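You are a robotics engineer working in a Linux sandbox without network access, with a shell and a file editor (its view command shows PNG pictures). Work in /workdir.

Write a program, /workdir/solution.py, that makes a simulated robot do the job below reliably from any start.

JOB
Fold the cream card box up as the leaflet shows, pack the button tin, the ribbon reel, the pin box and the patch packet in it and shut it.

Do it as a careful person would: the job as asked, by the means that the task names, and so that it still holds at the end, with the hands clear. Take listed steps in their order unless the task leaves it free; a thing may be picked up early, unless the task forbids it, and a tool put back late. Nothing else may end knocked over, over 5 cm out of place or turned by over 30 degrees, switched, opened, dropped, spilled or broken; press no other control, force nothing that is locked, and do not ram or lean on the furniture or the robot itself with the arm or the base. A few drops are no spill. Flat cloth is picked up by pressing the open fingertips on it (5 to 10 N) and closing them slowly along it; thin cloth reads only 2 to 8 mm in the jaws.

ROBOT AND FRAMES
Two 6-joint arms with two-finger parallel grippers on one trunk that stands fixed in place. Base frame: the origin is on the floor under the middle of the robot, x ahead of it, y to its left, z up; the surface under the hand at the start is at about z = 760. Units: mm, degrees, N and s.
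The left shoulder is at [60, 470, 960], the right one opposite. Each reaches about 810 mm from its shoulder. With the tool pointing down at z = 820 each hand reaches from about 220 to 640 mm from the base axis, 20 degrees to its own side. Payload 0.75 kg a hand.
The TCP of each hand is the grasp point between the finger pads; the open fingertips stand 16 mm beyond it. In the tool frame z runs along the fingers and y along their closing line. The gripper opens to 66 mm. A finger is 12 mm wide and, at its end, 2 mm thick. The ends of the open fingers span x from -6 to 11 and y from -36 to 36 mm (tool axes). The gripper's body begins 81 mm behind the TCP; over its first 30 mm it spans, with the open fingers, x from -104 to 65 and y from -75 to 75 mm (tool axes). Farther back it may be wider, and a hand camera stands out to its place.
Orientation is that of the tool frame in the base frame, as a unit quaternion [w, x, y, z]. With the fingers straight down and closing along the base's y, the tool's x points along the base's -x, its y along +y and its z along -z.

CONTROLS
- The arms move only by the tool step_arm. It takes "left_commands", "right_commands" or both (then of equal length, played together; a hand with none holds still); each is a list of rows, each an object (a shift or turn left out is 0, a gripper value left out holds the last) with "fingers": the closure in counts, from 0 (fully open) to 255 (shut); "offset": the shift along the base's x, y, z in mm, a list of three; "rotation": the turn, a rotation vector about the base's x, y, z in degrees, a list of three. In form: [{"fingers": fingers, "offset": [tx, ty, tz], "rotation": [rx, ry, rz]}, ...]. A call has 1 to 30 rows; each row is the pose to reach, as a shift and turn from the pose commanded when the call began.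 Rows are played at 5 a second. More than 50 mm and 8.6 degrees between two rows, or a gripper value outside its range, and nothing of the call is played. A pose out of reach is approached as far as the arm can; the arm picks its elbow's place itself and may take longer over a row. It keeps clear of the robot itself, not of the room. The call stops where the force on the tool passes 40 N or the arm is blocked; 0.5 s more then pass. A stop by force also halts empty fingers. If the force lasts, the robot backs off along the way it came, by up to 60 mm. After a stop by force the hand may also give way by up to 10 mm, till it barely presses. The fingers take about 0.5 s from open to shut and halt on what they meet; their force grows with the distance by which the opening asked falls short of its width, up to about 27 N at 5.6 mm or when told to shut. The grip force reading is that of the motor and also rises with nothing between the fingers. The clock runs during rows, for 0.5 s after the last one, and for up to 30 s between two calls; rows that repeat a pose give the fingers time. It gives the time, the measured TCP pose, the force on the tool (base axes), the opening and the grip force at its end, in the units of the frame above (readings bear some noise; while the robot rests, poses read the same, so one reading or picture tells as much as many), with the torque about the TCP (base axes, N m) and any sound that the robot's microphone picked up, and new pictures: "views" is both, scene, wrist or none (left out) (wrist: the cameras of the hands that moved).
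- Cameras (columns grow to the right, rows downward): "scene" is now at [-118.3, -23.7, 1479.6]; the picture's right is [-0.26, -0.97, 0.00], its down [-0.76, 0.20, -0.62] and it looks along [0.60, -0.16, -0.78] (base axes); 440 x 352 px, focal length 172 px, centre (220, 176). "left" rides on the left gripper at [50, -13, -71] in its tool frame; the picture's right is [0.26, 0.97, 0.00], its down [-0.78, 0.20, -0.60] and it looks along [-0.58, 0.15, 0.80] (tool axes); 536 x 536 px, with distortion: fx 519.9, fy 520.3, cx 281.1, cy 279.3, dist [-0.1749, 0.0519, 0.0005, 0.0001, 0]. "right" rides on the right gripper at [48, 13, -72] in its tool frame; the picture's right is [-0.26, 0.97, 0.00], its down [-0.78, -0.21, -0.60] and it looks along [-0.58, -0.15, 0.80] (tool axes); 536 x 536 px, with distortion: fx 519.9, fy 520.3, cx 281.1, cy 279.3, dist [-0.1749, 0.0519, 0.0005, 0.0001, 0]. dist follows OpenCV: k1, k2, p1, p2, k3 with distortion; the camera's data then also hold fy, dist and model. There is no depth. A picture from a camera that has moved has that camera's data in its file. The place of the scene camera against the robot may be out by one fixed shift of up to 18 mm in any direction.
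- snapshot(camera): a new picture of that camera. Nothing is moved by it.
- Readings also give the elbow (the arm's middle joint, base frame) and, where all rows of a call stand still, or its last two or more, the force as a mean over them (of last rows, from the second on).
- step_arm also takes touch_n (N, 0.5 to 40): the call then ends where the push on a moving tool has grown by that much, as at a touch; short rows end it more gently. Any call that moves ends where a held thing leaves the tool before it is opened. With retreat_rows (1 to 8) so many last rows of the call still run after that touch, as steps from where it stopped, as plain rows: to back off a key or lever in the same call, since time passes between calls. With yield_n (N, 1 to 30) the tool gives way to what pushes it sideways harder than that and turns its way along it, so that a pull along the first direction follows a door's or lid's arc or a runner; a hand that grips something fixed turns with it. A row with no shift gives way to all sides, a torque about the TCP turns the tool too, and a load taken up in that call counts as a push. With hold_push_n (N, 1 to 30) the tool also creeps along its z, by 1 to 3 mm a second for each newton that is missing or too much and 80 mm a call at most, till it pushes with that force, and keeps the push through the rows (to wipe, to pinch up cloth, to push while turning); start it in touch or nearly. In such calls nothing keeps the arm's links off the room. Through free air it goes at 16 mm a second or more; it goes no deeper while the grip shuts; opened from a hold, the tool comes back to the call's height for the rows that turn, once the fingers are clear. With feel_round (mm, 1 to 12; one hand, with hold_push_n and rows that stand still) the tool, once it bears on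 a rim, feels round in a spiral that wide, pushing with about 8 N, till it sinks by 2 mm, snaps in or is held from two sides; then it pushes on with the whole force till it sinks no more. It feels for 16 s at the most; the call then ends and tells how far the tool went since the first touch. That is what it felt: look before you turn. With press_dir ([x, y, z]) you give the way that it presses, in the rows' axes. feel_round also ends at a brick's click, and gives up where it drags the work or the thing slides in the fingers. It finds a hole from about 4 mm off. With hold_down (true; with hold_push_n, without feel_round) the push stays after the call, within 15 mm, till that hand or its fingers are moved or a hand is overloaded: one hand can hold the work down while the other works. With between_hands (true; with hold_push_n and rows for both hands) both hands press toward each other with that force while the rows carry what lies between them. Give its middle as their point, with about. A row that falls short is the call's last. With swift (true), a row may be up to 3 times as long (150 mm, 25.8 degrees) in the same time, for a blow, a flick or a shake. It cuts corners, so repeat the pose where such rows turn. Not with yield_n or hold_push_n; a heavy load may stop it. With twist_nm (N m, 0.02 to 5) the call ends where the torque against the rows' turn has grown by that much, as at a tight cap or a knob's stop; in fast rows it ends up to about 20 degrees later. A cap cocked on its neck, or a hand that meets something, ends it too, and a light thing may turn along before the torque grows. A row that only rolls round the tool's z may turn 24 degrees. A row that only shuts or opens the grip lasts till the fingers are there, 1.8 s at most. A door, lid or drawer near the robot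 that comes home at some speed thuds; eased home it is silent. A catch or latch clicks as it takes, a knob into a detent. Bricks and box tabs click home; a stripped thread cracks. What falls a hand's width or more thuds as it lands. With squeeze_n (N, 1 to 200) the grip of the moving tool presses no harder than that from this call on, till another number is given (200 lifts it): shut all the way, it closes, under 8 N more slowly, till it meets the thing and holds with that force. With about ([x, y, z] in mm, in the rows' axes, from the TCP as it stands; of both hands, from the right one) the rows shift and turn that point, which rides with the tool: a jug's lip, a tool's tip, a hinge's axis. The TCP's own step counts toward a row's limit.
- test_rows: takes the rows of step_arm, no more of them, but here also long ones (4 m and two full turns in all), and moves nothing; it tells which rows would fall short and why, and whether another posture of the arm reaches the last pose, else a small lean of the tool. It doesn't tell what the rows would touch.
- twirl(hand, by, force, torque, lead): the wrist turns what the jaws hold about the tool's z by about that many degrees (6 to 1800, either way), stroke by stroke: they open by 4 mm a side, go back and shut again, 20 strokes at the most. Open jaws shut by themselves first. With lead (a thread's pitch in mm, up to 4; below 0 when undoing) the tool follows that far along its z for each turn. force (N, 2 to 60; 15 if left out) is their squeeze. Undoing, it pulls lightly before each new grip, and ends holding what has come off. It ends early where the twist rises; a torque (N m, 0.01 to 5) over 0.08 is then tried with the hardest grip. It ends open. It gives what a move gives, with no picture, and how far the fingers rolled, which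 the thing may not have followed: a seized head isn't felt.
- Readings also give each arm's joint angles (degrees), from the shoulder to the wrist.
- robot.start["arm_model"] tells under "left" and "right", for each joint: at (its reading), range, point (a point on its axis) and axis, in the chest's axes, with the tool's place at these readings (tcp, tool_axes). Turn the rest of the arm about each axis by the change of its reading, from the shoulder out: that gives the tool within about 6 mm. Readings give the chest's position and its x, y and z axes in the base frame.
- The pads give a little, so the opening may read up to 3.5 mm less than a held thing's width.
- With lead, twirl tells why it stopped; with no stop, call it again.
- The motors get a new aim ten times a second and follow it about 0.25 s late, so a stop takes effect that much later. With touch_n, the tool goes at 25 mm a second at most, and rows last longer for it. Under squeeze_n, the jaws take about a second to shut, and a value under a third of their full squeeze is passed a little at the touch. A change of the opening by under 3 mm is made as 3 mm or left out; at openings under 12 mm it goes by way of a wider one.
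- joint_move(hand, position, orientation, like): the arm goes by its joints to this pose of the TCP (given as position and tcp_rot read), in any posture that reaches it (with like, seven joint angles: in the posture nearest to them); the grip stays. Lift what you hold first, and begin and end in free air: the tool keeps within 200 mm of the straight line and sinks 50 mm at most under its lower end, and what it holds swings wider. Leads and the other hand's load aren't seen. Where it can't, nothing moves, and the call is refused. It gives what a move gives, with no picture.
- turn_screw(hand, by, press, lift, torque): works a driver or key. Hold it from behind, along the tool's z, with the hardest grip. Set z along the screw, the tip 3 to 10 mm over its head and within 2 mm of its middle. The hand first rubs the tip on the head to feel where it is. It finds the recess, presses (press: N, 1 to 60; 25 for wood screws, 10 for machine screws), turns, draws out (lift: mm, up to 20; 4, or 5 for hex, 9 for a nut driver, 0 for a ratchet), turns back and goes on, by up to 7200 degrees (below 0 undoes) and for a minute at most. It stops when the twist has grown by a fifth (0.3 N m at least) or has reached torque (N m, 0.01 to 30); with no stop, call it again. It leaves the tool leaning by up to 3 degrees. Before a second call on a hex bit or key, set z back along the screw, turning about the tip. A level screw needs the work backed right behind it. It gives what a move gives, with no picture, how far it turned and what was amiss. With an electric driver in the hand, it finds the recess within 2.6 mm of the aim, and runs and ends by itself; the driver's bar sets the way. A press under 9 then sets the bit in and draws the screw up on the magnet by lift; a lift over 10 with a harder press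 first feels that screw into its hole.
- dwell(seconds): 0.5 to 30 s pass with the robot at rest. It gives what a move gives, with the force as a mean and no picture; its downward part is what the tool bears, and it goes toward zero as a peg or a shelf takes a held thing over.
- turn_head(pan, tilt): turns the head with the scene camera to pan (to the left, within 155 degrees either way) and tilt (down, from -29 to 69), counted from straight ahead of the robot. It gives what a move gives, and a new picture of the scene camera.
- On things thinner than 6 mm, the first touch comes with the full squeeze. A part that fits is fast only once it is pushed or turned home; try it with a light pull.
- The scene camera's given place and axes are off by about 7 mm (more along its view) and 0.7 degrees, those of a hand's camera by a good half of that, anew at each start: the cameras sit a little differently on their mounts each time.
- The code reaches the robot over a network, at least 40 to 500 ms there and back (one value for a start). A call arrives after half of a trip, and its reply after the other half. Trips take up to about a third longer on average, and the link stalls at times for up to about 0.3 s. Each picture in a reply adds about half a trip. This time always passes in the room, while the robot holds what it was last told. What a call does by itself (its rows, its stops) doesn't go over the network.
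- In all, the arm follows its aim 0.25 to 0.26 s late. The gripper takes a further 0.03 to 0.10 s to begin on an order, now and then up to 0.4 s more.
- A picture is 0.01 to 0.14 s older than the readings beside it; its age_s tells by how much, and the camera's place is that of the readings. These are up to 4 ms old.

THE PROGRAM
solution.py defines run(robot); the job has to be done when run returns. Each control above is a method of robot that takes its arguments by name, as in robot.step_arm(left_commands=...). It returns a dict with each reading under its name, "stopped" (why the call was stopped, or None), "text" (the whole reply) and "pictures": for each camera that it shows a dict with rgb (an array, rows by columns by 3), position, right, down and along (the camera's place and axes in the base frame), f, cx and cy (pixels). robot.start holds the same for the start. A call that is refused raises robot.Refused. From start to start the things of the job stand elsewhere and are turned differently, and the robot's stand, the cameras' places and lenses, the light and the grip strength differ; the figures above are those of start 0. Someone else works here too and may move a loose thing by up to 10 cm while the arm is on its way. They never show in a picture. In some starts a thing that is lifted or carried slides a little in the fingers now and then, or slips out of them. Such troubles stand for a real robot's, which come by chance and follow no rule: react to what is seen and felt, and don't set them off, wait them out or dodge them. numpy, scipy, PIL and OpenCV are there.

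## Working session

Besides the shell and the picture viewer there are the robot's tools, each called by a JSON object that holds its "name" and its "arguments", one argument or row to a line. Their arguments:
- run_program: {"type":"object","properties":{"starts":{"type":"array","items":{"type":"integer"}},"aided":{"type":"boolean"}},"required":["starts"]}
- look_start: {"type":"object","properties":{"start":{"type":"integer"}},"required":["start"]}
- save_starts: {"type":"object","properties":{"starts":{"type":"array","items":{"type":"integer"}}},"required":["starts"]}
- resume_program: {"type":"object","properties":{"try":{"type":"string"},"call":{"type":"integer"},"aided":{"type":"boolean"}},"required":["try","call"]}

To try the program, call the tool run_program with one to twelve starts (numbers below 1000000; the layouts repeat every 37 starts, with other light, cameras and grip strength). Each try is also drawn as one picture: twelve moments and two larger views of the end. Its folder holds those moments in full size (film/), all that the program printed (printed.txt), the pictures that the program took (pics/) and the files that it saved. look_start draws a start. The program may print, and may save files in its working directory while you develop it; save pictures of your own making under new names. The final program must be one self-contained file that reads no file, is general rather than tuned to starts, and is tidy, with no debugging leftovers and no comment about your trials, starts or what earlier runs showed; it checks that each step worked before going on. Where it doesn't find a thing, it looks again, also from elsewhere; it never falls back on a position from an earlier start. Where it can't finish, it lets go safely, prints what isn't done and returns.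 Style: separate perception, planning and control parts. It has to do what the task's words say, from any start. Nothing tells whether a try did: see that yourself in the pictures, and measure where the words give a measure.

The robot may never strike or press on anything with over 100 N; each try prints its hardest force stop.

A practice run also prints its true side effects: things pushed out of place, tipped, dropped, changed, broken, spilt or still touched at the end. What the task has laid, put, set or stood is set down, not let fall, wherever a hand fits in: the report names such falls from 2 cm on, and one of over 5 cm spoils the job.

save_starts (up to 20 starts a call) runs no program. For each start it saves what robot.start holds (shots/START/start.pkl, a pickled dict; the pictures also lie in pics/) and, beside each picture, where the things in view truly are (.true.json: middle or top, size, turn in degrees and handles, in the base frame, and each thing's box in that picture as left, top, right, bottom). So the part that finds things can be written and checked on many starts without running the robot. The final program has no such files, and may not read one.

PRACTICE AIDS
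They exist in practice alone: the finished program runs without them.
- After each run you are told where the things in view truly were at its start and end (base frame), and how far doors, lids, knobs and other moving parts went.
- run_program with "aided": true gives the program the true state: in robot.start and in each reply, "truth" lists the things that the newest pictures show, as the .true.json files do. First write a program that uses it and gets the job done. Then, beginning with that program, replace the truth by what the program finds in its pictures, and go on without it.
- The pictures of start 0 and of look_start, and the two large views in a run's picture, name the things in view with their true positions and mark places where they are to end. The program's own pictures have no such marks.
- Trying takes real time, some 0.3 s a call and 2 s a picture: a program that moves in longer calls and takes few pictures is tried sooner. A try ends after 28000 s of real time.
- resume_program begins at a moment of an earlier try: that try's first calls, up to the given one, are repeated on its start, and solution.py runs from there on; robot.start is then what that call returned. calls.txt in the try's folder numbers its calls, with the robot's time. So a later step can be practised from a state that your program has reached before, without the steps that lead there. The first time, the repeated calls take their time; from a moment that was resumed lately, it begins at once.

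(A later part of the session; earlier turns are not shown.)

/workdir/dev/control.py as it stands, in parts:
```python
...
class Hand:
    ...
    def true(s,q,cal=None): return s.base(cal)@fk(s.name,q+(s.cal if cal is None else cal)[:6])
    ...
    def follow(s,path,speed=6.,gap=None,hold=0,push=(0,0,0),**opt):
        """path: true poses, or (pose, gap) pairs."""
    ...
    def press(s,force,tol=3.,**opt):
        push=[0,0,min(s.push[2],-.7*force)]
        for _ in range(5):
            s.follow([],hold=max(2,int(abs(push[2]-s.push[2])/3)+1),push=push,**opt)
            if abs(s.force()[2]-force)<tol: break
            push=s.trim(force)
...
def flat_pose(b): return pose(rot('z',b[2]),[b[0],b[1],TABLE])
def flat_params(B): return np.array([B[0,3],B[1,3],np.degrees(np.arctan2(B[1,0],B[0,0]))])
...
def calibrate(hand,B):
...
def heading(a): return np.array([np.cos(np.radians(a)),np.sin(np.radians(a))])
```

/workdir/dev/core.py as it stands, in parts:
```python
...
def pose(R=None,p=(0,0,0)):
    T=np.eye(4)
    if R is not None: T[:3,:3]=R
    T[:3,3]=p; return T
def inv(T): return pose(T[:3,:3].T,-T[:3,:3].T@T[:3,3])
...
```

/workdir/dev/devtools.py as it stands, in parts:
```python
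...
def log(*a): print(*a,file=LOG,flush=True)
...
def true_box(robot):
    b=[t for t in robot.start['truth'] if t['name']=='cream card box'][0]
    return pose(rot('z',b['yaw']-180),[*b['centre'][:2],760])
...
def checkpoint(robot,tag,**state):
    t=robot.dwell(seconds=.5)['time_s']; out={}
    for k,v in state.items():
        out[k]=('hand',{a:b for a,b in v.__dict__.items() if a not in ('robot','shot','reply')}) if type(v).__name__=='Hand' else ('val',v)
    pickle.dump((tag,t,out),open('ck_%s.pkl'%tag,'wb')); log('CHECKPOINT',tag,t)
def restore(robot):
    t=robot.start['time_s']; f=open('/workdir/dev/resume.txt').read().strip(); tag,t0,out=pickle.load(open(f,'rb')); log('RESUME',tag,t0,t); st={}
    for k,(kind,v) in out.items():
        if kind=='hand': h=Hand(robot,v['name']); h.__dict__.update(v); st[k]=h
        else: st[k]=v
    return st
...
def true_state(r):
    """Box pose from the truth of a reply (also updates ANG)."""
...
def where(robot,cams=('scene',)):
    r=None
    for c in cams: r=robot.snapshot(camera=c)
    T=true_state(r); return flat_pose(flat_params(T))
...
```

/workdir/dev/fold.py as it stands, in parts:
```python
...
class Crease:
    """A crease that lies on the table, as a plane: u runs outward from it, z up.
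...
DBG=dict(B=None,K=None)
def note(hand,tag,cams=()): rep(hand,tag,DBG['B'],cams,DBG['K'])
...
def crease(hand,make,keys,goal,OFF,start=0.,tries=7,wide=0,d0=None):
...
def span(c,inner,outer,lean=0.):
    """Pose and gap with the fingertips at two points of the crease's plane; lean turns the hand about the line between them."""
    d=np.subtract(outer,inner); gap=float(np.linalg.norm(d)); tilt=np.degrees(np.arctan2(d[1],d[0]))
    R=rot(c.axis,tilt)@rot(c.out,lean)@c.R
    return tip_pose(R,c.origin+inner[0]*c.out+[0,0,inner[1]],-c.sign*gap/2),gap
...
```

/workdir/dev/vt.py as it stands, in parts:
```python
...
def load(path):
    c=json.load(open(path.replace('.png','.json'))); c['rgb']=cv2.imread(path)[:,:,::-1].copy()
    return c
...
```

```bash
cd /workdir; for r in 036 037 038; do echo == $r; cat runs/${r}*/log.txt | cut -c1-230; done; echo == 039; tail -n +16 runs/039*/log.txt | cut -c1-260
```

```text
== 036
RESUME dragged 450.2 450.2
left 30 -24 False [ -74.4   52.    69.7   62.8   15.9 -145. ]
sync 0.8999999999999773 [-3.4 -0.9 -4. ]
raise [-53.1 48.8 96.9] [-53.5 92.7 47.5] F [1.7 1.4 -1.7] g66.1/0.1 (-4.7 3.3 -0.1|-0.0 0.1 0.5) inner=56.5 front=48.5 fear-=104.1 side-=67.4 fear+=72.5 side+=66.2
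push0 [-55.2 63.5 88.3] [-55.0 89.7 58.0] F [0.1 -0.5 0.5] g40.1/0.8 (-4.8 3.2 -0.3|-0.0 -0.0 0.6) inner=54.7 front=93.9 fear-=104.1 side-=68.9 fear+=72.5 side+=67.7
    [ 0.  -3.1 12.1] [-0.3  0.2 -0.  -0.   0.1 -0.3]
push1 [-55.1 63.3 72.4] [-55.2 92.9 39.4] F [-0.7 4.2 8.6] g44.3/3.7 (-4.8 3.2 -0.3|0.0 0.1 0.6) inner=61.0 front=91.6 fear-=104.1 side-=70.2 fear+=72.5 side+=69.1
    [-0.1 -0.6  0.9] [-0.3  0.4 -0.3 -1.1  0.4  1.2]
push2 [-55.1 61.3 68.7] [-55.1 95.1 32.8] F [2.3 -4.3 14.3] g49.3/6.5 (-4.7 3.2 -0.3|-0.0 -0.1 0.6) inner=67.2 front=92.5 fear-=104.1 side-=71.9 fear+=72.5 side+=71.0
    [-0.1 -0.2  1.4] [-0.2  0.2  0.9 -0.5  0.1  1.5]
push3 [-55.4 57.7 64.8] [-55.3 94.4 30.6] F [3.6 -8.7 21.4] g50.2/9.1 (-4.9 3.3 -0.3|-0.0 -0.1 0.6) inner=72.2 front=95.4 fear-=104.1 side-=74.9 fear+=72.5 side+=74.3
    [-0.2 -2.7  1.7] [-0.   1.2  0.8 -0.6 -0.1  1.9]
push4 [-55.3 58.1 62.4] [-55.5 96.8 32.1] F [1.4 -1.2 24.4] g49.1/9.1 (-4.9 3.5 -0.2|-0.1 0.0 0.5) inner=76.4 front=94.9 fear-=104.1 side-=76.9 fear+=72.5 side+=76.6
    [-0.3 -1.7  4.4] [-0.   2.5  0.3 -1.   1.2  2.6]
push5 [-54.9 57.7 61.1] [-54.7 95.0 36.1] F [0.4 -4.1 28.6] g44.8/8.4 (-4.8 3.4 -0.2|0.0 -0.0 0.4) inner=77.3 front=94.8 fear-=104.1 side-=78.4 fear+=72.5 side+=78.2
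    [ 0.3 -3.2  8.3] [-0.   2.7  0.6 -0.8  1.1  2.4]
push6 [-55.2 58.8 60.4] [-55.1 95.4 37.9] F [1.6 -3.1 28.0] g43.0/10.4 (-5.0 3.4 -0.2|-0.0 -0.1 0.4) inner=79.1 front=94.0 fear-=104.1 side-=79.2 fear+=72.5 side+=79.1
    [-0.  -3.4 11.8] [ 0.   3.3  0.  -1.1  1.6  2.8]
push7 [-55.2 58.3 59.9] [-54.7 91.4 39.1] F [2.2 -9.5 30.3] g39.1/10.7 (-4.9 3.5 -0.3|-0.0 -0.1 0.4) inner=79.8 front=94.1 fear-=104.1 side-=79.8 fear+=72.5 side+=79.7
    [ 0.4 -6.9 15.8] [ 0.   3.3  0.  -1.1  1.6  2.8]
CHECKPOINT held 499.3
== 037
RESUME held 499.3 499.3
above [55.3 49.7 66.4] [55.3 105.7 66.4] F [0.6 0.5 1.8] g56.0/0.1 (-5.0 3.3 -0.1|-0.0 0.0 0.4) inner=82.5 front=92.6 side+=83.8 side-=83.5 fear-=116.8 top=15.4
D185 [53.3 48.9 52.6] [53.2 104.9 52.3] F [-2.0 -0.7 -0.6] g56.0/0.0 (-5.0 3.4 -0.2|0.0 0.0 0.4) inner=84.8 front=92.0 side+=85.3 side-=84.9 fear-=116.1 top=15.7
D195 [54.7 48.9 49.3] [54.8 104.9 49.3] F [1.9 0.6 0.9] g56.0/0.0 (-5.0 3.3 -0.1|-0.0 0.1 0.5) inner=87.2 front=91.4 side+=86.9 side-=86.3 fear-=115.0 top=16.2
D205 [54.3 51.4 44.9] [54.8 105.2 44.7] F [-10.0 -7.7 25.7] g53.8/2.8 (-5.0 3.4 -0.3|0.0 -0.0 0.5) inner=93.3 front=91.4 side+=89.9 side-=89.0 fear-=113.4 top=15.8
left [-57.4 76.5 20.2] [-57.3 105.8 4.7] F [-0.2 -0.5 5.2] g33.1/3.2 (-6.2 16.0 0.5|-0.0 0.1 -0.4) inner=128.8 front=90.3 side+=87.1 side-=87.1 fear-=89.8 top=20.5
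D215 [52.4 56.5 28.2] [52.2 103.5 27.9] F [1.6 1.6 -2.7] g47.0/0.1 (-7.8 15.6 0.2|0.1 -0.0 -1.2) inner=128.8 front=90.3 side+=87.1 side-=87.1 fear-=89.8 top=19.8
D225 [55.6 60.2 31.5] [55.5 98.5 31.7] F [2.9 2.1 -2.2] g38.3/0.1 (-11.0 13.1 0.1|0.1 0.0 -3.5) inner=128.8 front=90.3 side+=87.1 side-=87.1 fear-=89.8 top=20.1
D235 [54.2 64.4 25.4] [54.4 95.1 27.0] F [-2.1 -1.4 0.6] g30.8/0.8 (-13.9 11.0 0.2|-0.0 0.1 -5.3) inner=128.9 front=90.3 side+=87.1 side-=87.1 fear-=89.8 top=20.5
STOP stopped in row 2 (right hand): the held thing left the tool;
D245 [55.6 71.0 23.6] [55.5 95.1 26.3] F [1.2 1.9 -0.7] g24.3/2.9 (-9.3 8.2 0.0|0.1 0.0 -2.9) inner=128.0 front=90.4 side+=87.4 side-=87.4 fear-=89.9 top=24.8
D255 [56.3 78.1 21.6] [56.2 95.7 24.2] F [-0.7 -0.3 10.4] g17.8/5.1 (-7.1 7.0 -0.1|0.1 0.1 -1.5) inner=124.6 front=90.5 side+=87.8 side-=87.8 fear-=89.9 top=41.2
D265 [55.5 83.4 17.9] [55.5 95.4 19.6] F [-2.0 -2.6 9.6] g12.1/18.5 (-6.8 7.2 -0.1|-0.0 0.1 -1.3) inner=124.5 front=90.6 side+=88.0 side-=88.0 fear-=90.0 top=50.3
shut [55.8 85.9 17.1] [55.9 95.2 18.4] F [-2.5 -3.9 12.8] g9.4/25.8 (-6.9 7.1 -0.3|0.0 0.1 -1.3) inner=121.0 front=90.5 side+=88.1 side-=88.1 fear-=90.0 top=58.4
[]
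CHECKPOINT clamp 551.0
down [55.9 85.7 17.0] [56.0 95.1 18.3] F [-0.6 -2.0 21.5] g9.4/25.7 (-6.8 7.1 -0.2|0.0 0.2 -1.3) inner=120.2 front=90.5 side+=88.1 side-=88.1 fear-=90.0 top=59.3
[]
up [58.8 75.4 121.8] [58.4 115.3 127.9] F [0.0 0.2 -2.5] g40.3/0.2 (-48.0 46.6 82.3|7.7 13.1 -2.1) inner=105.9 front=88.5 side+=86.2 side-=86.3 fear-=89.4 top=40.5
== 038
RESUME clamp 551.0 551.0
out [-90.6 98.2 108.5] [-90.8 129.6 89.9] F [1.3 -6.5 -0.2] g36.5/0.0 (-4.8 3.4 -0.3|0.0 0.1 0.0) fear-=90.0 inner=120.3 front=90.5 top=59.2 side+=88.1 side-=88.1
above [-53.5 77.1 62.1] [-53.5 77.1 62.1] F [0.6 -0.7 1.2] g0.0/8.5 (-4.7 3.4 -0.2|-0.0 0.0 0.1) fear-=90.0 inner=120.0 front=90.5 top=59.5 side+=88.1 side-=88.1
f8 [-53.8 78.6 57.7] [-53.8 78.6 57.7] F [1.6 -1.8 8.3] g0.0/8.9 (-4.7 3.4 -0.2|-0.0 0.0 0.1) fear-=90.0 inner=119.9 front=90.5 top=59.5 side+=88.1 side-=88.1
f14 [-53.8 78.6 57.6] [-53.8 78.6 57.6] F [-0.9 -2.5 13.4] g0.0/8.4 (-4.7 3.4 -0.2|-0.0 0.0 0.1) fear-=90.0 inner=119.7 front=90.5 top=59.7 side+=88.0 side-=88.1
f20 [-53.8 79.1 57.5] [-53.8 79.1 57.5] F [2.6 -8.2 18.8] g0.0/8.5 (-4.8 3.6 0.1|-0.1 0.0 0.0) fear-=90.0 inner=119.4 front=90.5 top=60.1 side+=88.0 side-=88.1
f26 [-53.8 79.8 57.3] [-53.8 79.8 57.3] F [2.7 -11.6 25.6] g0.0/8.4 (-5.0 4.1 0.1|-0.1 0.0 0.1) fear-=90.0 inner=119.0 front=90.5 top=60.5 side+=88.0 side-=88.0
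f32 [-53.8 80.2 57.1] [-53.8 80.2 57.1] F [3.7 -13.7 30.3] g0.0/8.7 (-5.1 4.5 0.1|-0.1 0.0 -0.1) fear-=90.0 inner=118.6 front=90.5 top=60.9 side+=88.0 side-=88.0
p [-53.8 80.2 57.1] [-53.8 80.2 57.1] F [3.7 -13.7 30.3] g0.0/8.7 (-5.1 4.5 0.1|-0.1 0.0 -0.1) fear-=90.0 inner=118.6 front=90.5 top=61.0 side+=88.0 side-=88.0
tilt4 [55.6 85.3 16.0] [55.5 96.5 18.4] F [-0.8 0.0 17.9] g11.5/32.6 (-5.3 4.7 -0.1|-0.1 0.1 -0.1) fear-=89.9 inner=114.2 front=90.4 top=65.7 side+=88.1 side-=88.1
tilt8 [55.6 85.2 14.9] [55.6 98.9 18.8] F [1.5 2.6 16.1] g14.2/32.8 (-5.6 5.1 -0.1|-0.1 0.1 -0.3) fear-=89.9 inner=111.4 front=90.4 top=68.6 side+=88.3 side-=88.3
tilt12 [55.6 85.4 13.7] [55.5 101.3 19.4] F [2.7 3.4 14.2] g16.9/32.8 (-5.9 5.2 -0.1|-0.1 0.1 -0.3) fear-=90.0 inner=108.4 front=90.5 top=71.8 side+=88.4 side-=88.4
SOUND heard: click, click
open [52.0 76.1 4.9] [50.9 104.4 15.0] F [0.5 1.9 0.0] g30.1/0.4 (-6.1 5.4 1.2|-0.8 0.0 -0.3) fear-=89.6 inner=95.4 front=89.5 top=84.3 side+=88.9 side-=88.9
up [-56.0 89.5 54.6] [-56.0 89.5 54.6] F [1.2 -2.7 0.2] g0.0/8.7 (-14.6 8.9 0.1|-0.1 0.0 -5.1) fear-=89.6 inner=93.4 front=89.4 top=85.8 side+=89.0 side-=89.0
== 039
d3 | 0 g-2.5 N24 P+2 | 13 g-0.8 N20 P+4 | 33 g-1.3 N25 P+2 | 51 g-2.1 N20 P+5 => got 50 rest 10.7 moved [-2.  -2.6  0.1]
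d5 | 11 g-1.7 N23 P+4 | 24 g-0.8 N21 P+4 | 48 g-1.2 N24 P+5 | 65 g-2.7 N18 P+7 => got 66 rest 23.1 moved [-2.3 -3.8  0.3]
d11 | 23 g+0.8 N26 P+3 | 48 g-0.4 N24 P+1 | 66 g-2.5 N18 P+3 | 83 g-1.7 N22 P+4 => got 88 rest 35.8 moved [-2.6 -3.4  0.2]
d18 | 62 g-0.6 N21 P+3 | 88 g-1.4 N25 P-0 | 111 g-1.9 N23 P-0 | 132 g-2.3 N23 P+1 | 138 g+0.1 N26 P+3 => got 160 rest 73.2 moved [-2.   0.   0.2]
CHECKPOINT hem 344.1
--- ['front']
d6 | 0 g-3.7 N19 P+2 | 4 g-4.2 N20 P+3 | 6 g-4.5 N23 P+3 | 5 g-4.6 N22 P+2 => got 50 rest 0.0 moved [-2.2 -5.   0.3]
d6 | 0 g-11.0 N23 P+1 | 4 g-4.0 N22 P+1 | 6 g-4.5 N18 P+2 => got 30 rest 0.0 moved [-1.7 -4.3  0.4]
d6 | 0 g-6.2 N24 P+1 | 9 g-4.9 N19 P+3 | 8 g-5.8 N19 P+3 => got 30 rest 0.0 moved [-3.2 -4.8  0.4]
d6 | 0 g-7.6 N22 P+1 | 6 g-5.5 N19 P+2 | 7 g-4.2 N19 P+4 => got 30 rest 0.0 moved [-2.9 -5.1  0.5]
[ 376.  -263.7    1.4]
dragged [-2.7 -19.8 111.9] [-0.9 45.9 111.7] F [0.5 -0.5 -2.1] g65.7/0.0 (-5.1 3.4 0.0|-0.0 0.0 0.5) side+=66.0 front=0.5 fear+=70.8 top=71.4 bear+=73.2 side-=68.3 inner=1.4 fear-=75.0 bear-=71.9
CHECKPOINT wall 442.8
left 40 12 True [-58.2  58.7  60.3 -60.   38.3 164.8]
hold at [ 96.5 -25.    0. ]
hold [106.1 -27.3 12.8] [76.0 -27.4 1.9] F [5.3 1.3 20.6] g32.0/6.8 (-4.7 3.5 -0.2|0.0 0.0 0.6) side+=92.1 fear+=70.7 top=71.4 side-=68.3 inner=1.4 fear-=75.0
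sync 0.8999999999999773 [-1.4  1.7 -4.3]
raise [-47.3 95.0 46.6] [-47.0 50.7 95.7] F [0.7 -0.3 1.0] g66.1/0.1 (-9.9 -19.8 -0.1|0.1 0.0 7.1) side+=91.9 front=54.7 fear+=88.7 top=71.4 side-=68.3 inner=1.3 fear-=75.5
lay [-46.7 98.4 45.6] [-45.9 69.2 78.1] F [-1.4 3.9 6.7] g43.7/6.5 (-9.8 -19.8 -0.1|0.1 0.0 7.1) side+=91.9 front=38.9 fear+=88.7 top=88.9 side-=68.3 inner=-2.9 fear-=75.5
lay [-46.3 98.7 40.7] [-45.7 67.8 75.3] F [-6.9 13.3 10.0] g46.4/0.1 (-9.8 -19.8 -0.1|0.1 -0.0 7.1) side+=91.9 front=33.4 fear+=88.7 top=106.8 side-=68.9 fear-=84.5
CHECKPOINT laid 481.9
released [140.8 -27.0 97.5] [74.7 -26.7 97.8] F [0.3 0.4 -1.5] g66.1/0.0 (-5.7 -32.7 0.1|-0.1 -0.0 7.3) side+=70.4 front=22.2 fear+=71.2 top=74.0 side-=69.0 inner=0.4 fear-=75.5
hold at [-96.5 -25.    0. ]
hold [-77.9 -26.2 1.9] [-114.7 -26.7 15.9] F [-6.4 -3.8 26.5] g39.4/6.3 (-6.8 -33.0 -0.1|0.1 -0.1 7.4) side+=70.3 front=20.8 fear+=71.2 top=72.9 side-=87.2 inner=0.4 fear-=75.7
both [-46.3 98.7 40.7] [-45.7 67.8 75.3] F [-6.9 13.3 10.0] g46.4/0.1 (-6.7 -33.1 -0.1|0.0 -0.1 7.4) side+=70.3 front=20.8 fear+=71.2 top=72.9 side-=87.3 inner=0.4 fear-=75.9
push [-45.1 105.9 12.6] [-44.6 70.0 47.2] F [-2.4 5.7 -0.4] g49.9/1.5 (-6.8 -33.1 -0.1|0.1 -0.1 7.4) side+=70.3 front=2.5 fear+=71.2 top=71.9 side-=91.6 inner=0.4 fear-=74.9
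push [-44.9 103.2 13.3] [-44.7 68.1 46.0] F [0.4 4.9 -0.1] g47.9/2.4 (-6.7 -33.0 -0.2|0.0 -0.0 7.4) side+=70.3 front=3.4 fear+=71.2 top=86.6 side-=91.4 inner=0.4 fear-=74.9
push [-44.5 102.0 13.8] [-44.4 67.8 44.1] F [0.5 9.2 -0.6] g45.7/2.7 (-6.5 -33.3 -0.1|0.1 -0.0 7.3) side+=70.3 front=3.8 fear+=71.2 top=92.8 side-=91.3 inner=0.4 fear-=74.9
push [-44.4 101.2 14.6] [-44.0 68.5 42.2] F [-0.8 13.5 1.2] g42.8/3.8 (-6.3 -33.4 -0.0|0.0 -0.1 7.3) side+=70.3 front=4.7 fear+=71.2 top=97.1 side-=91.1 inner=0.4 fear-=74.9
STOP stopped in row 1 (left hand): the held thing left the tool; 
push [-65.5 88.7 21.4] [-66.1 59.9 46.1] F [2.2 -3.8 -0.8] g38.0/0.0 (11.7 -46.2 0.1|-0.0 -0.0 5.4) side+=70.1 front=14.3 fear+=71.0 top=72.0 side-=75.6 inner=-0.4 fear-=75.0
push [-60.6 92.2 15.4] [-60.8 67.1 36.7] F [4.7 -5.8 0.3] g32.9/0.2 (13.1 -47.9 0.2|-0.1 0.0 5.1) side+=70.1 front=11.5 fear+=71.0 top=70.1 side-=73.7 inner=-0.4 fear-=75.0
released [-74.2 -22.8 106.5] [-138.1 -23.6 105.8] F [-0.4 -0.7 -2.3] g63.9/0.1 (15.4 -47.8 0.2|-0.0 -0.0 4.6) side+=70.1 front=11.9 fear+=71.0 top=69.9 side-=70.6 inner=-0.4 fear-=75.0
CHECKPOINT held 529.3
astride [55.1 41.7 24.1] [55.3 105.4 24.1] F [1.5 0.3 2.7] g63.7/0.1 (17.0 -46.2 2.9|-0.3 1.4 4.4) side+=70.0 front=3.6 fear+=70.9 top=50.1 side-=70.4 inner=-1.3 fear-=74.9
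closing [52.5 72.8 18.6] [52.5 94.8 19.4] F [2.0 0.4 0.2] g22.1/0.1 (15.9 -42.3 0.2|-0.1 -0.0 4.5) side+=69.8 front=11.7 fear+=64.3 top=56.1 side-=70.4 inner=-1.3 fear-=74.9
shut [55.5 86.1 17.8] [55.5 86.1 17.8] F [1.2 -0.5 -1.4] g0.0/18.9 (17.7 -42.8 0.1|-0.0 0.0 4.1) side+=69.1 front=12.0 fear+=63.9 top=56.4 side-=70.3 inner=-1.3 fear-=74.9
out [-32.4 142.1 96.9] [-32.5 117.5 118.7] F [3.4 -6.0 -2.3] g32.9/0.1 (18.6 -43.0 0.1|-0.1 0.0 4.0) side+=69.0 front=16.4 fear+=63.9 top=59.0 side-=70.3 inner=-1.2 fear-=74.9
f10 [-63.1 96.5 8.7] [-63.1 96.5 8.7] F [0.8 -0.4 2.8] g0.0/2.9 (18.4 -42.8 0.2|-0.1 -0.0 4.0) side+=69.0 fear+=63.9 top=25.7 side-=70.3 inner=-3.3 fear-=74.9
f18 [-63.3 98.4 4.9] [-63.3 98.4 4.9] F [2.8 -4.8 9.8] g0.0/2.8 (18.3 -42.7 0.3|-0.0 -0.0 4.0) side+=69.0 fear+=63.9 top=0.9 side-=70.3 inner=-0.9 fear-=74.9
f26 [-63.5 99.0 4.6] [-63.5 99.0 4.6] F [1.2 -2.1 17.3] g0.0/3.2 (18.1 -42.4 0.2|-0.1 -0.0 4.0) side+=69.0 fear+=63.9 side-=70.3 fear-=74.9
f32 [-63.5 99.1 4.5] [-63.5 99.1 4.5] F [3.6 -6.8 20.3] g0.0/2.9 (18.1 -42.5 0.2|-0.1 -0.0 4.0) side+=69.0 fear+=63.9 side-=70.3 fear-=74.9
tilt4 [54.1 87.2 15.7] [54.1 87.2 15.7] F [0.4 1.4 0.6] g0.0/17.8 (18.1 -42.5 0.2|-0.1 -0.0 4.0) side+=69.0 fear+=63.9 side-=70.3 fear-=74.9
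tilt8 [51.5 85.4 7.9] [51.5 85.4 7.9] F [2.3 2.0 0.0] g0.0/18.7 (18.1 -42.5 0.2|-0.1 -0.0 4.0) side+=69.1 fear+=63.8 side-=70.3 fear-=74.9
done [57.6 73.3 122.9] [57.4 102.7 129.5] F [0.3 0.1 -1.5] g30.1/0.1 (17.6 -40.0 0.1|-0.0 0.0 4.3) side+=68.8 front=8.4 fear+=62.8 top=19.2 side-=70.3 inner=-1.3 fear-=74.9
CHECKPOINT latched 592.8
```

```bash
cd /workdir; cat > dev/lay.py <<'E'
import json,glob,numpy as np
for s in range(37):
    T={}
    for f in glob.glob(f'shots/{s}/pics/*.true.json'):
        d=json.load(open(f)); d=d if isinstance(d,list) else d.get('things',d)
        for t in d: T[t['name']]=t
    b=T['cream card box']; t=T['wooden tray']; l=T['leaflet']
    print(s,'box %d %d %d'%(*b['centre'][:2],b['yaw']%360-180),'tray %d %d %d'%(*t['centre'][:2],t['yaw']%90),'leaf %d %d %d'%(*l['centre'][:2],l['yaw']),end=' | ' if s%2==0 else '\n')
print(); print({k:{a:b for a,b in v.items() if a in('centre','size','yaw')} for k,v in T.items() if 'cream' not in k})
E
python3 dev/lay.py; cat dev/b.sh dev/r.py
```

```text
#!/bin/bash
cd /workdir; cat dev/core.py dev/devtools.py dev/vision.py dev/control.py "$@" > solution.py; python3 -m py_compile solution.py
import sys,glob,pickle,re
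run=sorted(glob.glob('/workdir/runs/*'))[-1] if sys.argv[1]=='last' else glob.glob('/workdir/runs/'+sys.argv[1]+'*')[0]
f=run+'/ck_%s.pkl'%sys.argv[2]; open('/workdir/dev/resume.txt','w').write(f)
t=[l.split()[-1] for l in open(run+'/log.txt') if l.startswith('CHECKPOINT '+sys.argv[2]+' ')][-1]
print(run,t)
for l in open(run+'/calls.txt'):
    if 'dwell' in l: print(l.strip()[:80])Traceback (most recent call last):
  File "/workdir/dev/lay.py", line 7, in <module>
    b=T['cream card box']; t=T['wooden tray']; l=T['leaflet']
                                                 ~^^^^^^^^^^^
KeyError: 'leaflet'
```

```bash
cd /workdir; sed -i "s/l=T\['leaflet'\]/l=T.get('leaflet',dict(centre=[0,0],yaw=0))/" dev/lay.py; python3 dev/lay.py
```

```text
0 box 397 -302 -6 tray 362 93 0 leaf 0 0 0 | 1 box 403 -307 3 tray 353 92 67 leaf 0 0 0
2 box 455 -252 2 tray 417 123 88 leaf 0 0 0 | 3 box 382 -309 2 tray 360 114 36 leaf 0 0 0
4 box 403 -257 9 tray 389 135 79 leaf 0 0 0 | 5 box 445 -250 0 tray 378 128 87 leaf 0 0 0
6 box 479 -407 -12 tray 460 33 48 leaf 0 0 0 | 7 box 445 -350 0 tray 441 72 73 leaf 0 0 0
8 box 501 -303 2 tray 458 88 26 leaf 0 0 0 | 9 box 495 -400 0 tray 428 16 11 leaf 0 0 0
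10 box 394 -154 -11 tray 399 209 5 leaf 0 0 0 | 11 box 392 -350 16 tray 434 87 19 leaf 0 0 0
12 box 510 -403 1 tray 472 28 55 leaf 0 0 0 | 13 box 461 -402 10 tray 435 25 79 leaf 0 0 0
14 box 347 -204 5 tray 385 135 3 leaf 0 0 0 | 15 box 423 -255 3 tray 385 75 8 leaf 0 0 0
16 box 377 -151 1 tray 379 208 75 leaf 0 0 0 | 17 box 392 -303 -6 tray 381 83 5 leaf 0 0 0
18 box 416 -153 21 tray 408 181 12 leaf 0 0 0 | 19 box 395 -300 0 tray 372 107 74 leaf 673 -370 -97
20 box 435 -357 0 tray 378 67 82 leaf 0 0 0 | 21 box 445 -350 0 tray 437 78 6 leaf 0 0 0
22 box 450 -258 -2 tray 418 93 84 leaf 0 0 0 | 23 box 445 -350 0 tray 425 88 14 leaf 0 0 0
24 box 434 -304 2 tray 425 136 86 leaf 0 0 0 | 25 box 401 -251 -14 tray 427 146 28 leaf 0 0 0
26 box 434 -355 7 tray 407 -4 27 leaf 0 0 0 | 27 box 405 -202 -2 tray 354 136 7 leaf 0 0 0
28 box 445 -250 0 tray 401 130 25 leaf 0 0 0 | 29 box 426 -354 1 tray 402 64 81 leaf 0 0 0
30 box 459 -405 -7 tray 459 30 13 leaf 0 0 0 | Traceback (most recent call last):
  File "/workdir/dev/lay.py", line 7, in <module>
    b=T['cream card box']; t=T['wooden tray']; l=T.get('leaflet',dict(centre=[0,0],yaw=0))
                             ~^^^^^^^^^^^^^^^
KeyError: 'wooden tray'
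```

```bash
cd /workdir; cat > dev/e20.py <<'E'
import time
def run(robot):
    log('wall',time.time()%10000)
    R=Hand(robot,'right'); L=Hand(robot,'left')
    B=calibrate(R,true_box(robot)); OFF=B@inv(flat_pose(flat_params(true_state(robot.start))))
    crease(R,lambda B:Crease(B,'side+'),['side+'],135,OFF,tries=5)
    checkpoint(robot,'side',R=R,L=L,OFF=OFF)
    B=OFF@where(robot,('right','scene')); DBG['B']=B
    c=Crease(B,'side+')
    def P(a,r=40,tilt=0): 
        p=np.array([0,1.5])+r*heading(a)+2.5*heading(a-90); return span(c,p,p+.01*heading(tilt))[0]
    R.follow([(pose(None,[0,0,60])@P(60),0)],15); R.follow([P(55,42)],8)
    R.follow([P(a) for a in (70,85,100,115,130)],4,push=[0,0,-5]); note(R,'130',('scene',))
    for f in (12,22,32):
        R.follow([P(145)],3,push=R.push); R.press(f); note(R,'f%d'%f,('scene',))
    R.follow([P(a) for a in (130,115,100,85,70,55)],4); R.follow([pose(None,[0,0,70])@R.aim],15); note(R,'rest',('scene',))
    robot.dwell(seconds=10); note(R,'rest10',('scene',))
    log('wall',time.time()%10000)
E
dev/b.sh dev/fold.py dev/e20.py
```

```text
(no output)
```

{"name": "run_program", "arguments": {
  "starts": [2,15,24],
  "aided": true
}}

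```text
start 2: the program ran to its end; ended at 157 s after 92 calls; force stops 0; side effects: none; picture: runs/049_start2/film.png
truly, at the start (base frame, mm): cream card box middle [455.0, -252.0, 761.0], turned -178.0 degrees; button tin middle [461.0, 165.0, 774.0], turned -92.0 degrees; cream card box inside top [455.0, -253.0, 763.0], turned -178.0 degrees; ribbon reel middle [372.0, 82.0, 774.0], turned -92.0 degrees; pin box middle [458.0, 79.0, 773.0], turned -92.0 degrees; patch packet middle [375.0, 168.0, 774.0], turned -92.0 degrees; wooden tray middle [417.0, 123.0, 766.0], turned -92.0 degrees; cream card box right front ear middle [329.0, -138.0, 761.0], turned to -0.0 degrees (shut 90.0, open 0.0); cream card box inner wall middle [449.0, -77.0, 761.0], turned to 0.0 degrees (shut 90.0, open 0.0); cream card box right side middle [333.0, -256.0, 761.0], turned to 0.0 degrees (shut 90.0, open 0.0); cream card box wall top middle [450.0, -106.0, 761.0], turned to 0.0 degrees (shut 90.0, open 0.0); cream card box front wall middle [451.0, -135.0, 761.0], turned to -0.0 degrees (shut 90.0, open 0.0); blue shorts middle [369.0, 441.0, 791.0], its own corners (two of the hem, then the upper outer ends) [[320.0, 457.0, 761.0], [362.0, 341.0, 761.0], [403.0, 390.0, 761.0], [400.0, 435.0, 761.0]], the middle of its top edge [462.0, 471.0, 765.0], 26% lying open; cream card box right back ear middle [337.0, -372.0, 761.0], turned to 0.0 degrees (shut 90.0, open 0.0); cream card box left front ear middle [573.0, -130.0, 761.0], turned to -0.0 degrees (shut 90.0, open 0.0); cream card box back wall middle [459.0, -369.0, 761.0], turned to -0.0 degrees (shut 90.0, open 0.0)
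truly, at the end (base frame, mm): cream card box middle [363.0, -267.0, 762.0], turned -173.0 degrees; button tin middle [461.0, 165.0, 774.0], turned -92.0 degrees; cream card box inside top [363.0, -268.0, 763.0], turned -173.0 degrees; ribbon reel middle [372.0, 82.0, 774.0], turned -92.0 degrees; pin box middle [458.0, 79.0, 773.0], turned -92.0 degrees; patch packet middle [375.0, 168.0, 774.0], turned -92.0 degrees; cream card box left side middle [466.0, -253.0, 786.0], turned to 71.4 degrees (shut 90.0, open 0.0); cream card box left back ear middle [482.0, -369.0, 785.0], turned to -1.1 degrees (shut 90.0, open 0.0); cream card box left front ear middle [452.0, -137.0, 785.0], turned to -1.1 degrees (shut 90.0, open 0.0); leaflet middle [744.0, -377.0, 893.0], turned -97.0 degrees; wooden tray middle [417.0, 123.0, 766.0], turned -92.0 degrees; cream card box back wall middle [378.0, -383.0, 761.0], turned to -0.0 degrees (shut 90.0, open 0.0); cream card box front wall middle [347.0, -150.0, 761.0], turned to -0.0 degrees (shut 90.0, open 0.0); cream card box left lid wing middle [504.0, -483.0, 762.0], turned to 0.0 degrees (shut 90.0, open 0.0); cream card box wall top middle [344.0, -122.0, 762.0], turned to 0.0 degrees (shut 90.0, open 0.0); cream card box inner wall middle [340.0, -94.0, 762.0], turned to 0.0 degrees (shut 90.0, open 0.0)
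truly, parts that move: cream card box right front ear turns from 90 (shut) to 0 (open) degrees: -0 at the start, -0 to -0 on the way, 0 at the end; cream card box inner wall turns from 90 (shut) to 0 (open) degrees: 0 at the start, 0 to 0 on the way, 0 at the end; cream card box right side turns from 90 (shut) to 0 (open) degrees: 0 at the start, 0 to 0 on the way, 0 at the end; cream card box wall top turns from 90 (shut) to 0 (open) degrees: 0 at the start, 0 to 0 on the way, 0 at the end; cream card box front wall turns from 90 (shut) to 0 (open) degrees: -0 at the start, -0 to 0.1 on the way, -0 at the end; cream card box right back ear turns from 90 (shut) to 0 (open) degrees: 0 at the start, 0 to 0 on the way, 0 at the end; cream card box left front ear turns from 90 (shut) to 0 (open) degrees: -0 at the start, -2.6 to -0 on the way, -1.1 at the end; cream card box back wall turns from 90 (shut) to 0 (open) degrees: -0 at the start, -0 to -0 on the way, -0 at the end

start 15: the program ran to its end; ended at 173 s after 93 calls; force stops 0; side effects: none; picture: runs/049_start15/film.png
truly, at the start (base frame, mm): cream card box middle [423.0, -255.0, 761.0], turned -177.0 degrees; button tin middle [434.0, 39.0, 774.0], turned -172.0 degrees; cream card box inside top [423.0, -257.0, 763.0], turned -177.0 degrees; ribbon reel middle [336.0, 112.0, 774.0], turned -172.0 degrees; pin box middle [349.0, 27.0, 773.0], turned -172.0 degrees; patch packet middle [421.0, 124.0, 774.0], turned -172.0 degrees; wooden tray middle [385.0, 75.0, 766.0], turned -172.0 degrees; cream card box right side middle [301.0, -262.0, 761.0], turned to 0.0 degrees (shut 90.0, open 0.0); cream card box inner wall middle [413.0, -81.0, 761.0], turned to 0.0 degrees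 (shut 90.0, open 0.0); cream card box right front ear middle [294.0, -145.0, 761.0], turned to 0.0 degrees (shut 90.0, open 0.0); cream card box front wall middle [416.0, -138.0, 761.0], turned to -0.0 degrees (shut 90.0, open 0.0); cream card box wall top middle [414.0, -109.0, 761.0], turned to -0.0 degrees (shut 90.0, open 0.0); cream card box right back ear middle [308.0, -379.0, 761.0], turned to 0.0 degrees (shut 90.0, open 0.0); cream card box back wall middle [430.0, -372.0, 761.0], turned to -0.0 degrees (shut 90.0, open 0.0); cream card box left side middle [545.0, -248.0, 761.0], turned to -0.0 degrees (shut 90.0, open 0.0); cream card box left front ear middle [538.0, -130.0, 761.0], turned to -0.0 degrees (shut 90.0, open 0.0)
truly, at the end (base frame, mm): cream card box middle [313.0, -279.0, 762.0], turned -170.0 degrees; button tin middle [434.0, 39.0, 774.0], turned -172.0 degrees; cream card box inside top [314.0, -280.0, 763.0], turned -170.0 degrees; ribbon reel middle [336.0, 112.0, 774.0], turned -172.0 degrees; pin box middle [349.0, 27.0, 773.0], turned -172.0 degrees; patch packet middle [421.0, 124.0, 774.0], turned -172.0 degrees; cream card box left side middle [417.0, -261.0, 786.0], turned to 70.5 degrees (shut 90.0, open 0.0); cream card box left back ear middle [437.0, -376.0, 786.0], turned to 0.0 degrees (shut 90.0, open 0.0); cream card box left front ear middle [397.0, -145.0, 786.0], turned to 0.0 degrees (shut 90.0, open 0.0); leaflet middle [747.0, -336.0, 893.0], turned -86.0 degrees; wooden tray middle [385.0, 75.0, 766.0], turned -172.0 degrees; cream card box back wall middle [333.0, -394.0, 761.0], turned to -0.0 degrees (shut 90.0, open 0.0); cream card box front wall middle [294.0, -163.0, 761.0], turned to -0.0 degrees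 (shut 90.0, open 0.0); cream card box left lid wing middle [463.0, -489.0, 762.0], turned to 0.0 degrees (shut 90.0, open 0.0); cream card box wall top middle [289.0, -135.0, 761.0], turned to 0.0 degrees (shut 90.0, open 0.0); cream card box inner wall middle [284.0, -107.0, 762.0], turned to 0.0 degrees (shut 90.0, open 0.0)
truly, parts that move: cream card box right side turns from 90 (shut) to 0 (open) degrees: 0 at the start, 0 to 0 on the way, 0 at the end; cream card box inner wall turns from 90 (shut) to 0 (open) degrees: 0 at the start, 0 to 0 on the way, 0 at the end; cream card box right front ear turns from 90 (shut) to 0 (open) degrees: 0 at the start, 0 to 0 on the way, 0 at the end; cream card box front wall turns from 90 (shut) to 0 (open) degrees: -0 at the start, -0 to -0 on the way, -0 at the end; cream card box wall top turns from 90 (shut) to 0 (open) degrees: -0 at the start, -0 to -0 on the way, 0 at the end; cream card box right back ear turns from 90 (shut) to 0 (open) degrees: 0 at the start, 0 to 0 on the way, 0 at the end; cream card box back wall turns from 90 (shut) to 0 (open) degrees: -0 at the start, -0 to -0 on the way, -0 at the end; cream card box left side turns from 90 (shut) to 0 (open) degrees: -0 at the start, -0 to 129.6 on the way, 70.5 at the end

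start 24: the program ran to its end; ended at 162 s after 96 calls; force stops 0; side effects: none; picture: runs/049_start24/film.png
truly, at the start (base frame, mm): cream card box middle [434.0, -304.0, 761.0], turned -178.0 degrees; button tin middle [385.0, 181.0, 774.0], turned -4.0 degrees; cream card box inside top [434.0, -306.0, 763.0], turned -178.0 degrees; ribbon reel middle [465.0, 90.0, 774.0], turned -4.0 degrees; pin box middle [471.0, 176.0, 773.0], turned -4.0 degrees; patch packet middle [379.0, 95.0, 774.0], turned -4.0 degrees; wooden tray middle [425.0, 136.0, 766.0], turned -4.0 degrees; cream card box right front ear middle [308.0, -191.0, 761.0], turned to 0.0 degrees (shut 90.0, open 0.0); cream card box wall top middle [429.0, -158.0, 761.0], turned to -0.0 degrees (shut 90.0, open 0.0); cream card box front wall middle [430.0, -187.0, 761.0], turned to -0.0 degrees (shut 90.0, open 0.0); cream card box inner wall middle [428.0, -130.0, 761.0], turned to 0.0 degrees (shut 90.0, open 0.0); cream card box right side middle [312.0, -308.0, 761.0], turned to 0.0 degrees (shut 90.0, open 0.0); blue shorts middle [419.0, 391.0, 791.0], its own corners (two of the hem, then the upper outer ends) [[370.0, 407.0, 761.0], [412.0, 291.0, 761.0], [453.0, 340.0, 761.0], [450.0, 385.0, 761.0]], the middle of its top edge [512.0, 421.0, 765.0], 26% lying open; cream card box left front ear middle [552.0, -182.0, 761.0], turned to -0.0 degrees (shut 90.0, open 0.0); cream card box right back ear middle [316.0, -425.0, 761.0], turned to 0.0 degrees (shut 90.0, open 0.0); cream card box left side middle [556.0, -300.0, 761.0], turned to 0.0 degrees (shut 90.0, open 0.0)
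truly, at the end (base frame, mm): cream card box middle [336.0, -319.0, 762.0], turned -173.0 degrees; button tin middle [385.0, 181.0, 774.0], turned -4.0 degrees; cream card box inside top [336.0, -320.0, 763.0], turned -173.0 degrees; ribbon reel middle [465.0, 90.0, 774.0], turned -4.0 degrees; pin box middle [471.0, 176.0, 773.0], turned -4.0 degrees; patch packet middle [379.0, 95.0, 774.0], turned -4.0 degrees; cream card box left side middle [440.0, -306.0, 786.0], turned to 70.7 degrees (shut 90.0, open 0.0); cream card box left back ear middle [455.0, -421.0, 785.0], turned to -1.2 degrees (shut 90.0, open 0.0); cream card box left front ear middle [426.0, -189.0, 785.0], turned to -1.2 degrees (shut 90.0, open 0.0); leaflet middle [779.0, -222.0, 893.0], turned -76.0 degrees; cream card box back wall middle [350.0, -435.0, 761.0], turned to -0.0 degrees (shut 90.0, open 0.0); cream card box front wall middle [321.0, -202.0, 762.0], turned to 0.0 degrees (shut 90.0, open 0.0); cream card box left lid wing middle [475.0, -536.0, 762.0], turned to 0.0 degrees (shut 90.0, open 0.0); wooden tray middle [425.0, 136.0, 766.0], turned -4.0 degrees; cream card box wall top middle [318.0, -174.0, 762.0], turned to -0.0 degrees (shut 90.0, open 0.0); cream card box inner wall middle [314.0, -145.0, 762.0], turned to 0.0 degrees (shut 90.0, open 0.0)
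truly, parts that move: cream card box right front ear turns from 90 (shut) to 0 (open) degrees: 0 at the start, 0 to 0.1 on the way, 0.1 at the end; cream card box wall top turns from 90 (shut) to 0 (open) degrees: -0 at the start, -0 to -0 on the way, -0 at the end; cream card box front wall turns from 90 (shut) to 0 (open) degrees: -0 at the start, -0 to -0 on the way, 0 at the end; cream card box inner wall turns from 90 (shut) to 0 (open) degrees: 0 at the start, 0 to 0 on the way, 0 at the end; cream card box right side turns from 90 (shut) to 0 (open) degrees: 0 at the start, 0 to 0 on the way, 0 at the end; cream card box left front ear turns from 90 (shut) to 0 (open) degrees: -0 at the start, -1.9 to -0 on the way, -1.2 at the end; cream card box right back ear turns from 90 (shut) to 0 (open) degrees: 0 at the start, 0 to 0 on the way, 0 at the end; cream card box left side turns from 90 (shut) to 0 (open) degrees: 0 at the start, 0 to 135.5 on the way, 70.7 at the end
```

```bash
cd /workdir; for d in $(ls -d runs/* | tail -3); do echo == $d; cat $d/log.txt | cut -c1-200; done
```

```text
== runs/049_start15
wall 1277.9105005264282
skip 5
--- ['side+']
sync 1.2000000000000028 [-0.5 -0.4 -0.8]
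d8 | 0 g-1.6 N24 P+6 | 14 g-0.7 N19 P+8 | 33 g-1.2 N24 P+5 | 52 g-2.8 N18 P+7 => got 50 rest 22.3 moved [-3.9 -2.2  0.2]
d16 | 23 g+1.5 N22 P+2 | 42 g-0.3 N26 P+2 | 63 g-0.8 N28 P-4 | 71 g-10.7 N14 P+4 => got None rest 35.9 moved [-16.   -5.1   1.3]
d23 | 61 g+0.1 N24 P+1 | 87 g-1.1 N23 P-0 | 112 g-1.3 N21 P+2 | 130 g-0.3 N18 P+5 => got 135 rest 70.5 moved [-3.7 -2.   0.5]
CHECKPOINT side 115.3
130 [69.6 -1.8 25.7] [69.6 -1.8 25.7] F [2.9 1.1 -0.5] g0.0/16.7 (-54.2 -5.0 0.1|0.0 0.1 0.7) side+=71.7
f12 [50.0 -5.3 2.7] [50.0 -5.3 2.7] F [0.9 0.2 1.8] g0.0/17.1 (-82.6 -8.3 -0.0|0.2 0.0 3.6) side+=71.6
f22 [47.3 -6.4 -0.6] [47.3 -6.4 -0.6] F [0.1 -0.6 10.2] g0.0/16.7 (-86.2 -8.9 0.2|0.0 0.1 4.0) side+=71.5
f32 [47.3 -6.4 -0.7] [47.3 -6.4 -0.7] F [2.9 0.8 18.0] g0.0/16.8 (-86.2 -8.9 -0.1|-0.1 0.0 4.0) side+=71.5
rest [121.7 -0.3 102.8] [121.7 -0.3 102.8] F [0.2 0.6 -2.4] g0.0/16.8 (-86.2 -8.9 -0.1|-0.0 -0.2 4.0) side+=70.5
rest10 [121.7 -0.3 102.8] [121.7 -0.3 102.8] F [0.2 0.6 -2.4] g0.0/16.8 (-86.2 -8.9 -0.1|-0.0 -0.2 4.0) side+=70.5
wall 1483.7887749671936
== runs/049_start2
wall 1277.9310374259949
skip 5
--- ['side+']
sync 1.0 [-0.9 -0.1 -1.9]
d8 | 0 g-0.2 N22 P+6 | 13 g-1.0 N21 P+8 | 33 g-1.5 N25 P+6 | 53 g-2.6 N17 P+8 => got 50 rest 22.8 moved [-2.7 -1.7  0.2]
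d16 | 23 g+1.0 N22 P+7 | 43 g-0.2 N21 P+5 | 63 g-0.5 N25 P+1 | 83 g-2.4 N18 P+5 => got 83 rest 40.3 moved [-3.2 -1.2  0.1]
d26 | 70 g+0.0 N20 P+4 | 93 g+0.9 N24 P-1 | 119 g-1.5 N20 P+2 | 136 g-0.4 N21 P+4 => got 135 rest 71.3 moved [-2.5 -1.2  0.4]
CHECKPOINT side 104.4
130 [68.9 -1.6 21.0] [68.9 -1.6 21.0] F [5.3 2.7 -0.8] g0.0/21.0 (-53.7 2.2 -0.1|0.1 0.0 2.6) side+=75.0
f12 [50.6 -5.3 -0.3] [50.6 -5.3 -0.3] F [-0.2 0.4 1.4] g0.0/21.5 (-81.4 -2.6 0.3|0.1 0.1 5.5) side+=73.1
f22 [50.3 -5.1 -1.5] [50.3 -5.1 -1.5] F [1.3 -0.1 13.2] g0.0/21.2 (-82.1 -2.8 0.3|0.0 0.0 5.6) side+=72.9
f32 [50.1 -5.3 -1.5] [50.1 -5.3 -1.5] F [2.6 1.1 21.8] g0.0/20.9 (-82.3 -2.8 0.3|0.0 0.0 5.6) side+=72.9
rest [120.8 -0.6 101.8] [120.8 -0.6 101.8] F [0.8 -0.3 -1.9] g0.0/20.9 (-82.3 -2.8 0.0|0.0 0.1 5.6) side+=71.4
rest10 [120.8 -0.6 101.8] [120.8 -0.6 101.8] F [0.8 -0.3 -1.9] g0.0/20.9 (-82.3 -2.8 0.0|0.0 0.1 5.6) side+=71.4
wall 1475.9721477031708
== runs/049_start24
wall 1277.599485874176
--- ['side+']
sync 1.0999999999999979 [ 0.  -0.6 -2.7]
d8 | 0 g-1.7 N21 P+4 | 13 g-0.6 N25 P+8 | 33 g-1.2 N26 P+4 | 52 g-3.1 N19 P+6 => got 50 rest 21.8 moved [-4.6 -1.9  0.1]
d16 | 22 g+0.9 N24 P+4 | 42 g-0.4 N25 P+2 | 62 g-2.0 N22 P+1 | 78 g-3.2 N15 P+7 => got 82 rest 37.5 moved [-5.2 -1.7  0.1]
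d24 | 64 g+1.5 N21 P+3 | 89 g+0.5 N26 P-3 | 114 g-1.0 N24 P-0 | 136 g-0.8 N19 P+0 => got 135 rest 70.7 moved [-1.4 -0.9  0.1]
CHECKPOINT side 109.0
130 [72.8 -1.6 28.4] [72.8 -1.6 28.4] F [4.5 1.4 3.3] g0.0/25.3 (-42.3 -12.0 0.1|0.1 0.1 0.2) side+=71.6
f12 [49.3 -3.7 2.9] [49.3 -3.7 2.9] F [0.8 -0.3 1.8] g0.0/25.2 (-75.0 -15.1 0.1|0.1 0.1 3.5) side+=72.2
f22 [47.2 -3.9 -0.4] [47.2 -3.9 -0.4] F [1.1 0.7 8.8] g0.0/25.6 (-77.7 -15.6 0.1|0.1 -0.0 3.8) side+=71.8
f32 [47.3 -4.0 -0.6] [47.3 -4.0 -0.6] F [3.4 1.2 16.3] g0.0/25.4 (-77.7 -15.6 -0.1|0.1 -0.0 3.8) side+=71.7
rest [122.0 -0.4 103.3] [122.0 -0.4 103.3] F [0.6 -1.5 -1.8] g0.0/25.7 (-78.3 -15.8 0.2|0.1 0.2 3.8) side+=70.7
rest10 [122.0 -0.4 103.3] [122.0 -0.4 103.3] F [0.6 -1.5 -1.8] g0.0/25.7 (-78.3 -15.8 0.2|0.1 0.2 3.8) side+=70.7
wall 1474.9458091259003
```

```bash
cd /workdir; cat > dev/e21.py <<'E'
def run(robot):
    st=restore(robot); R,L,OFF=st['R'],st['L'],st['OFF']
    for goal in (150,165):
        crease(R,lambda B:Crease(B,'side+'),['side+'],goal,OFF,start=71,tries=1)
E
dev/b.sh dev/fold.py dev/e21.py; python3 dev/r.py 049_start24 side
```

```text
/workdir/runs/049_start24 109.0
64 109.0 s dwell
95 161.3 s dwell
```

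{"name": "resume_program", "arguments": {
  "try": "049_start24",
  "call": 64,
  "aided": true
}}

```text
start 24: the program ran to its end; ended at 162 s after 31 calls; force stops 0; side effects: none; picture: runs/050_start24/film.png
truly, at the start (base frame, mm): cream card box middle [434.0, -304.0, 761.0], turned -178.0 degrees; button tin middle [385.0, 181.0, 774.0], turned -4.0 degrees; cream card box inside top [434.0, -306.0, 763.0], turned -178.0 degrees; ribbon reel middle [465.0, 90.0, 774.0], turned -4.0 degrees; pin box middle [471.0, 176.0, 773.0], turned -4.0 degrees; patch packet middle [379.0, 95.0, 774.0], turned -4.0 degrees; wooden tray middle [425.0, 136.0, 766.0], turned -4.0 degrees; cream card box right front ear middle [308.0, -191.0, 761.0], turned to 0.0 degrees (shut 90.0, open 0.0); cream card box wall top middle [429.0, -158.0, 761.0], turned to -0.0 degrees (shut 90.0, open 0.0); cream card box front wall middle [430.0, -187.0, 761.0], turned to -0.0 degrees (shut 90.0, open 0.0); cream card box inner wall middle [428.0, -130.0, 761.0], turned to 0.0 degrees (shut 90.0, open 0.0); cream card box right side middle [312.0, -308.0, 761.0], turned to 0.0 degrees (shut 90.0, open 0.0); blue shorts middle [419.0, 391.0, 791.0], its own corners (two of the hem, then the upper outer ends) [[370.0, 407.0, 761.0], [412.0, 291.0, 761.0], [453.0, 340.0, 761.0], [450.0, 385.0, 761.0]], the middle of its top edge [512.0, 421.0, 765.0], 26% lying open; cream card box left front ear middle [552.0, -182.0, 761.0], turned to -0.0 degrees (shut 90.0, open 0.0); cream card box right back ear middle [316.0, -425.0, 761.0], turned to 0.0 degrees (shut 90.0, open 0.0); cream card box left side middle [556.0, -300.0, 761.0], turned to 0.0 degrees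 (shut 90.0, open 0.0)
truly, at the end (base frame, mm): cream card box middle [374.0, -320.0, 761.0], turned -175.0 degrees; button tin middle [385.0, 181.0, 774.0], turned -4.0 degrees; cream card box inside top [374.0, -322.0, 763.0], turned -175.0 degrees; ribbon reel middle [465.0, 90.0, 774.0], turned -4.0 degrees; pin box middle [471.0, 176.0, 773.0], turned -4.0 degrees; patch packet middle [379.0, 95.0, 774.0], turned -4.0 degrees; cream card box left side middle [477.0, -311.0, 786.0], turned to 74.3 degrees (shut 90.0, open 0.0); cream card box left front ear middle [467.0, -194.0, 786.0], turned to -1.3 degrees (shut 90.0, open 0.0); cream card box left back ear middle [487.0, -427.0, 786.0], turned to -1.3 degrees (shut 90.0, open 0.0); cream card box front wall middle [363.0, -204.0, 762.0], turned to 0.2 degrees (shut 90.0, open 0.0); cream card box back wall middle [384.0, -437.0, 762.0], turned to 0.0 degrees (shut 90.0, open 0.0); cream card box wall top middle [361.0, -175.0, 762.0], turned to -0.0 degrees (shut 90.0, open 0.0); cream card box inner wall middle [358.0, -146.0, 762.0], turned to -0.0 degrees (shut 90.0, open 0.0); cream card box right side middle [252.0, -331.0, 762.0], turned to 0.0 degrees (shut 90.0, open 0.0); cream card box left lid wing middle [506.0, -542.0, 762.0], turned to 0.0 degrees (shut 90.0, open 0.0); cream card box right front ear middle [242.0, -214.0, 762.0], turned to 0.0 degrees (shut 90.0, open 0.0)
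truly, parts that move: cream card box right front ear turns from 90 (shut) to 0 (open) degrees: 0 at the start, 0 to 0.1 on the way, 0 at the end; cream card box wall top turns from 90 (shut) to 0 (open) degrees: -0 at the start, -0 to -0 on the way, -0 at the end; cream card box front wall turns from 90 (shut) to 0 (open) degrees: -0 at the start, -0 to 0.2 on the way, 0.2 at the end; cream card box inner wall turns from 90 (shut) to 0 (open) degrees: 0 at the start, 0 to 0 on the way, -0 at the end; cream card box right side turns from 90 (shut) to 0 (open) degrees: 0 at the start, 0 to 0 on the way, 0 at the end; cream card box left front ear turns from 90 (shut) to 0 (open) degrees: -0 at the start, -1.9 to -0 on the way, -1.3 at the end; cream card box right back ear turns from 90 (shut) to 0 (open) degrees: 0 at the start, 0 to 0 on the way, 0 at the end; cream card box left side turns from 90 (shut) to 0 (open) degrees: 0 at the start, 0 to 135.5 on the way, 74.3 at the end
```

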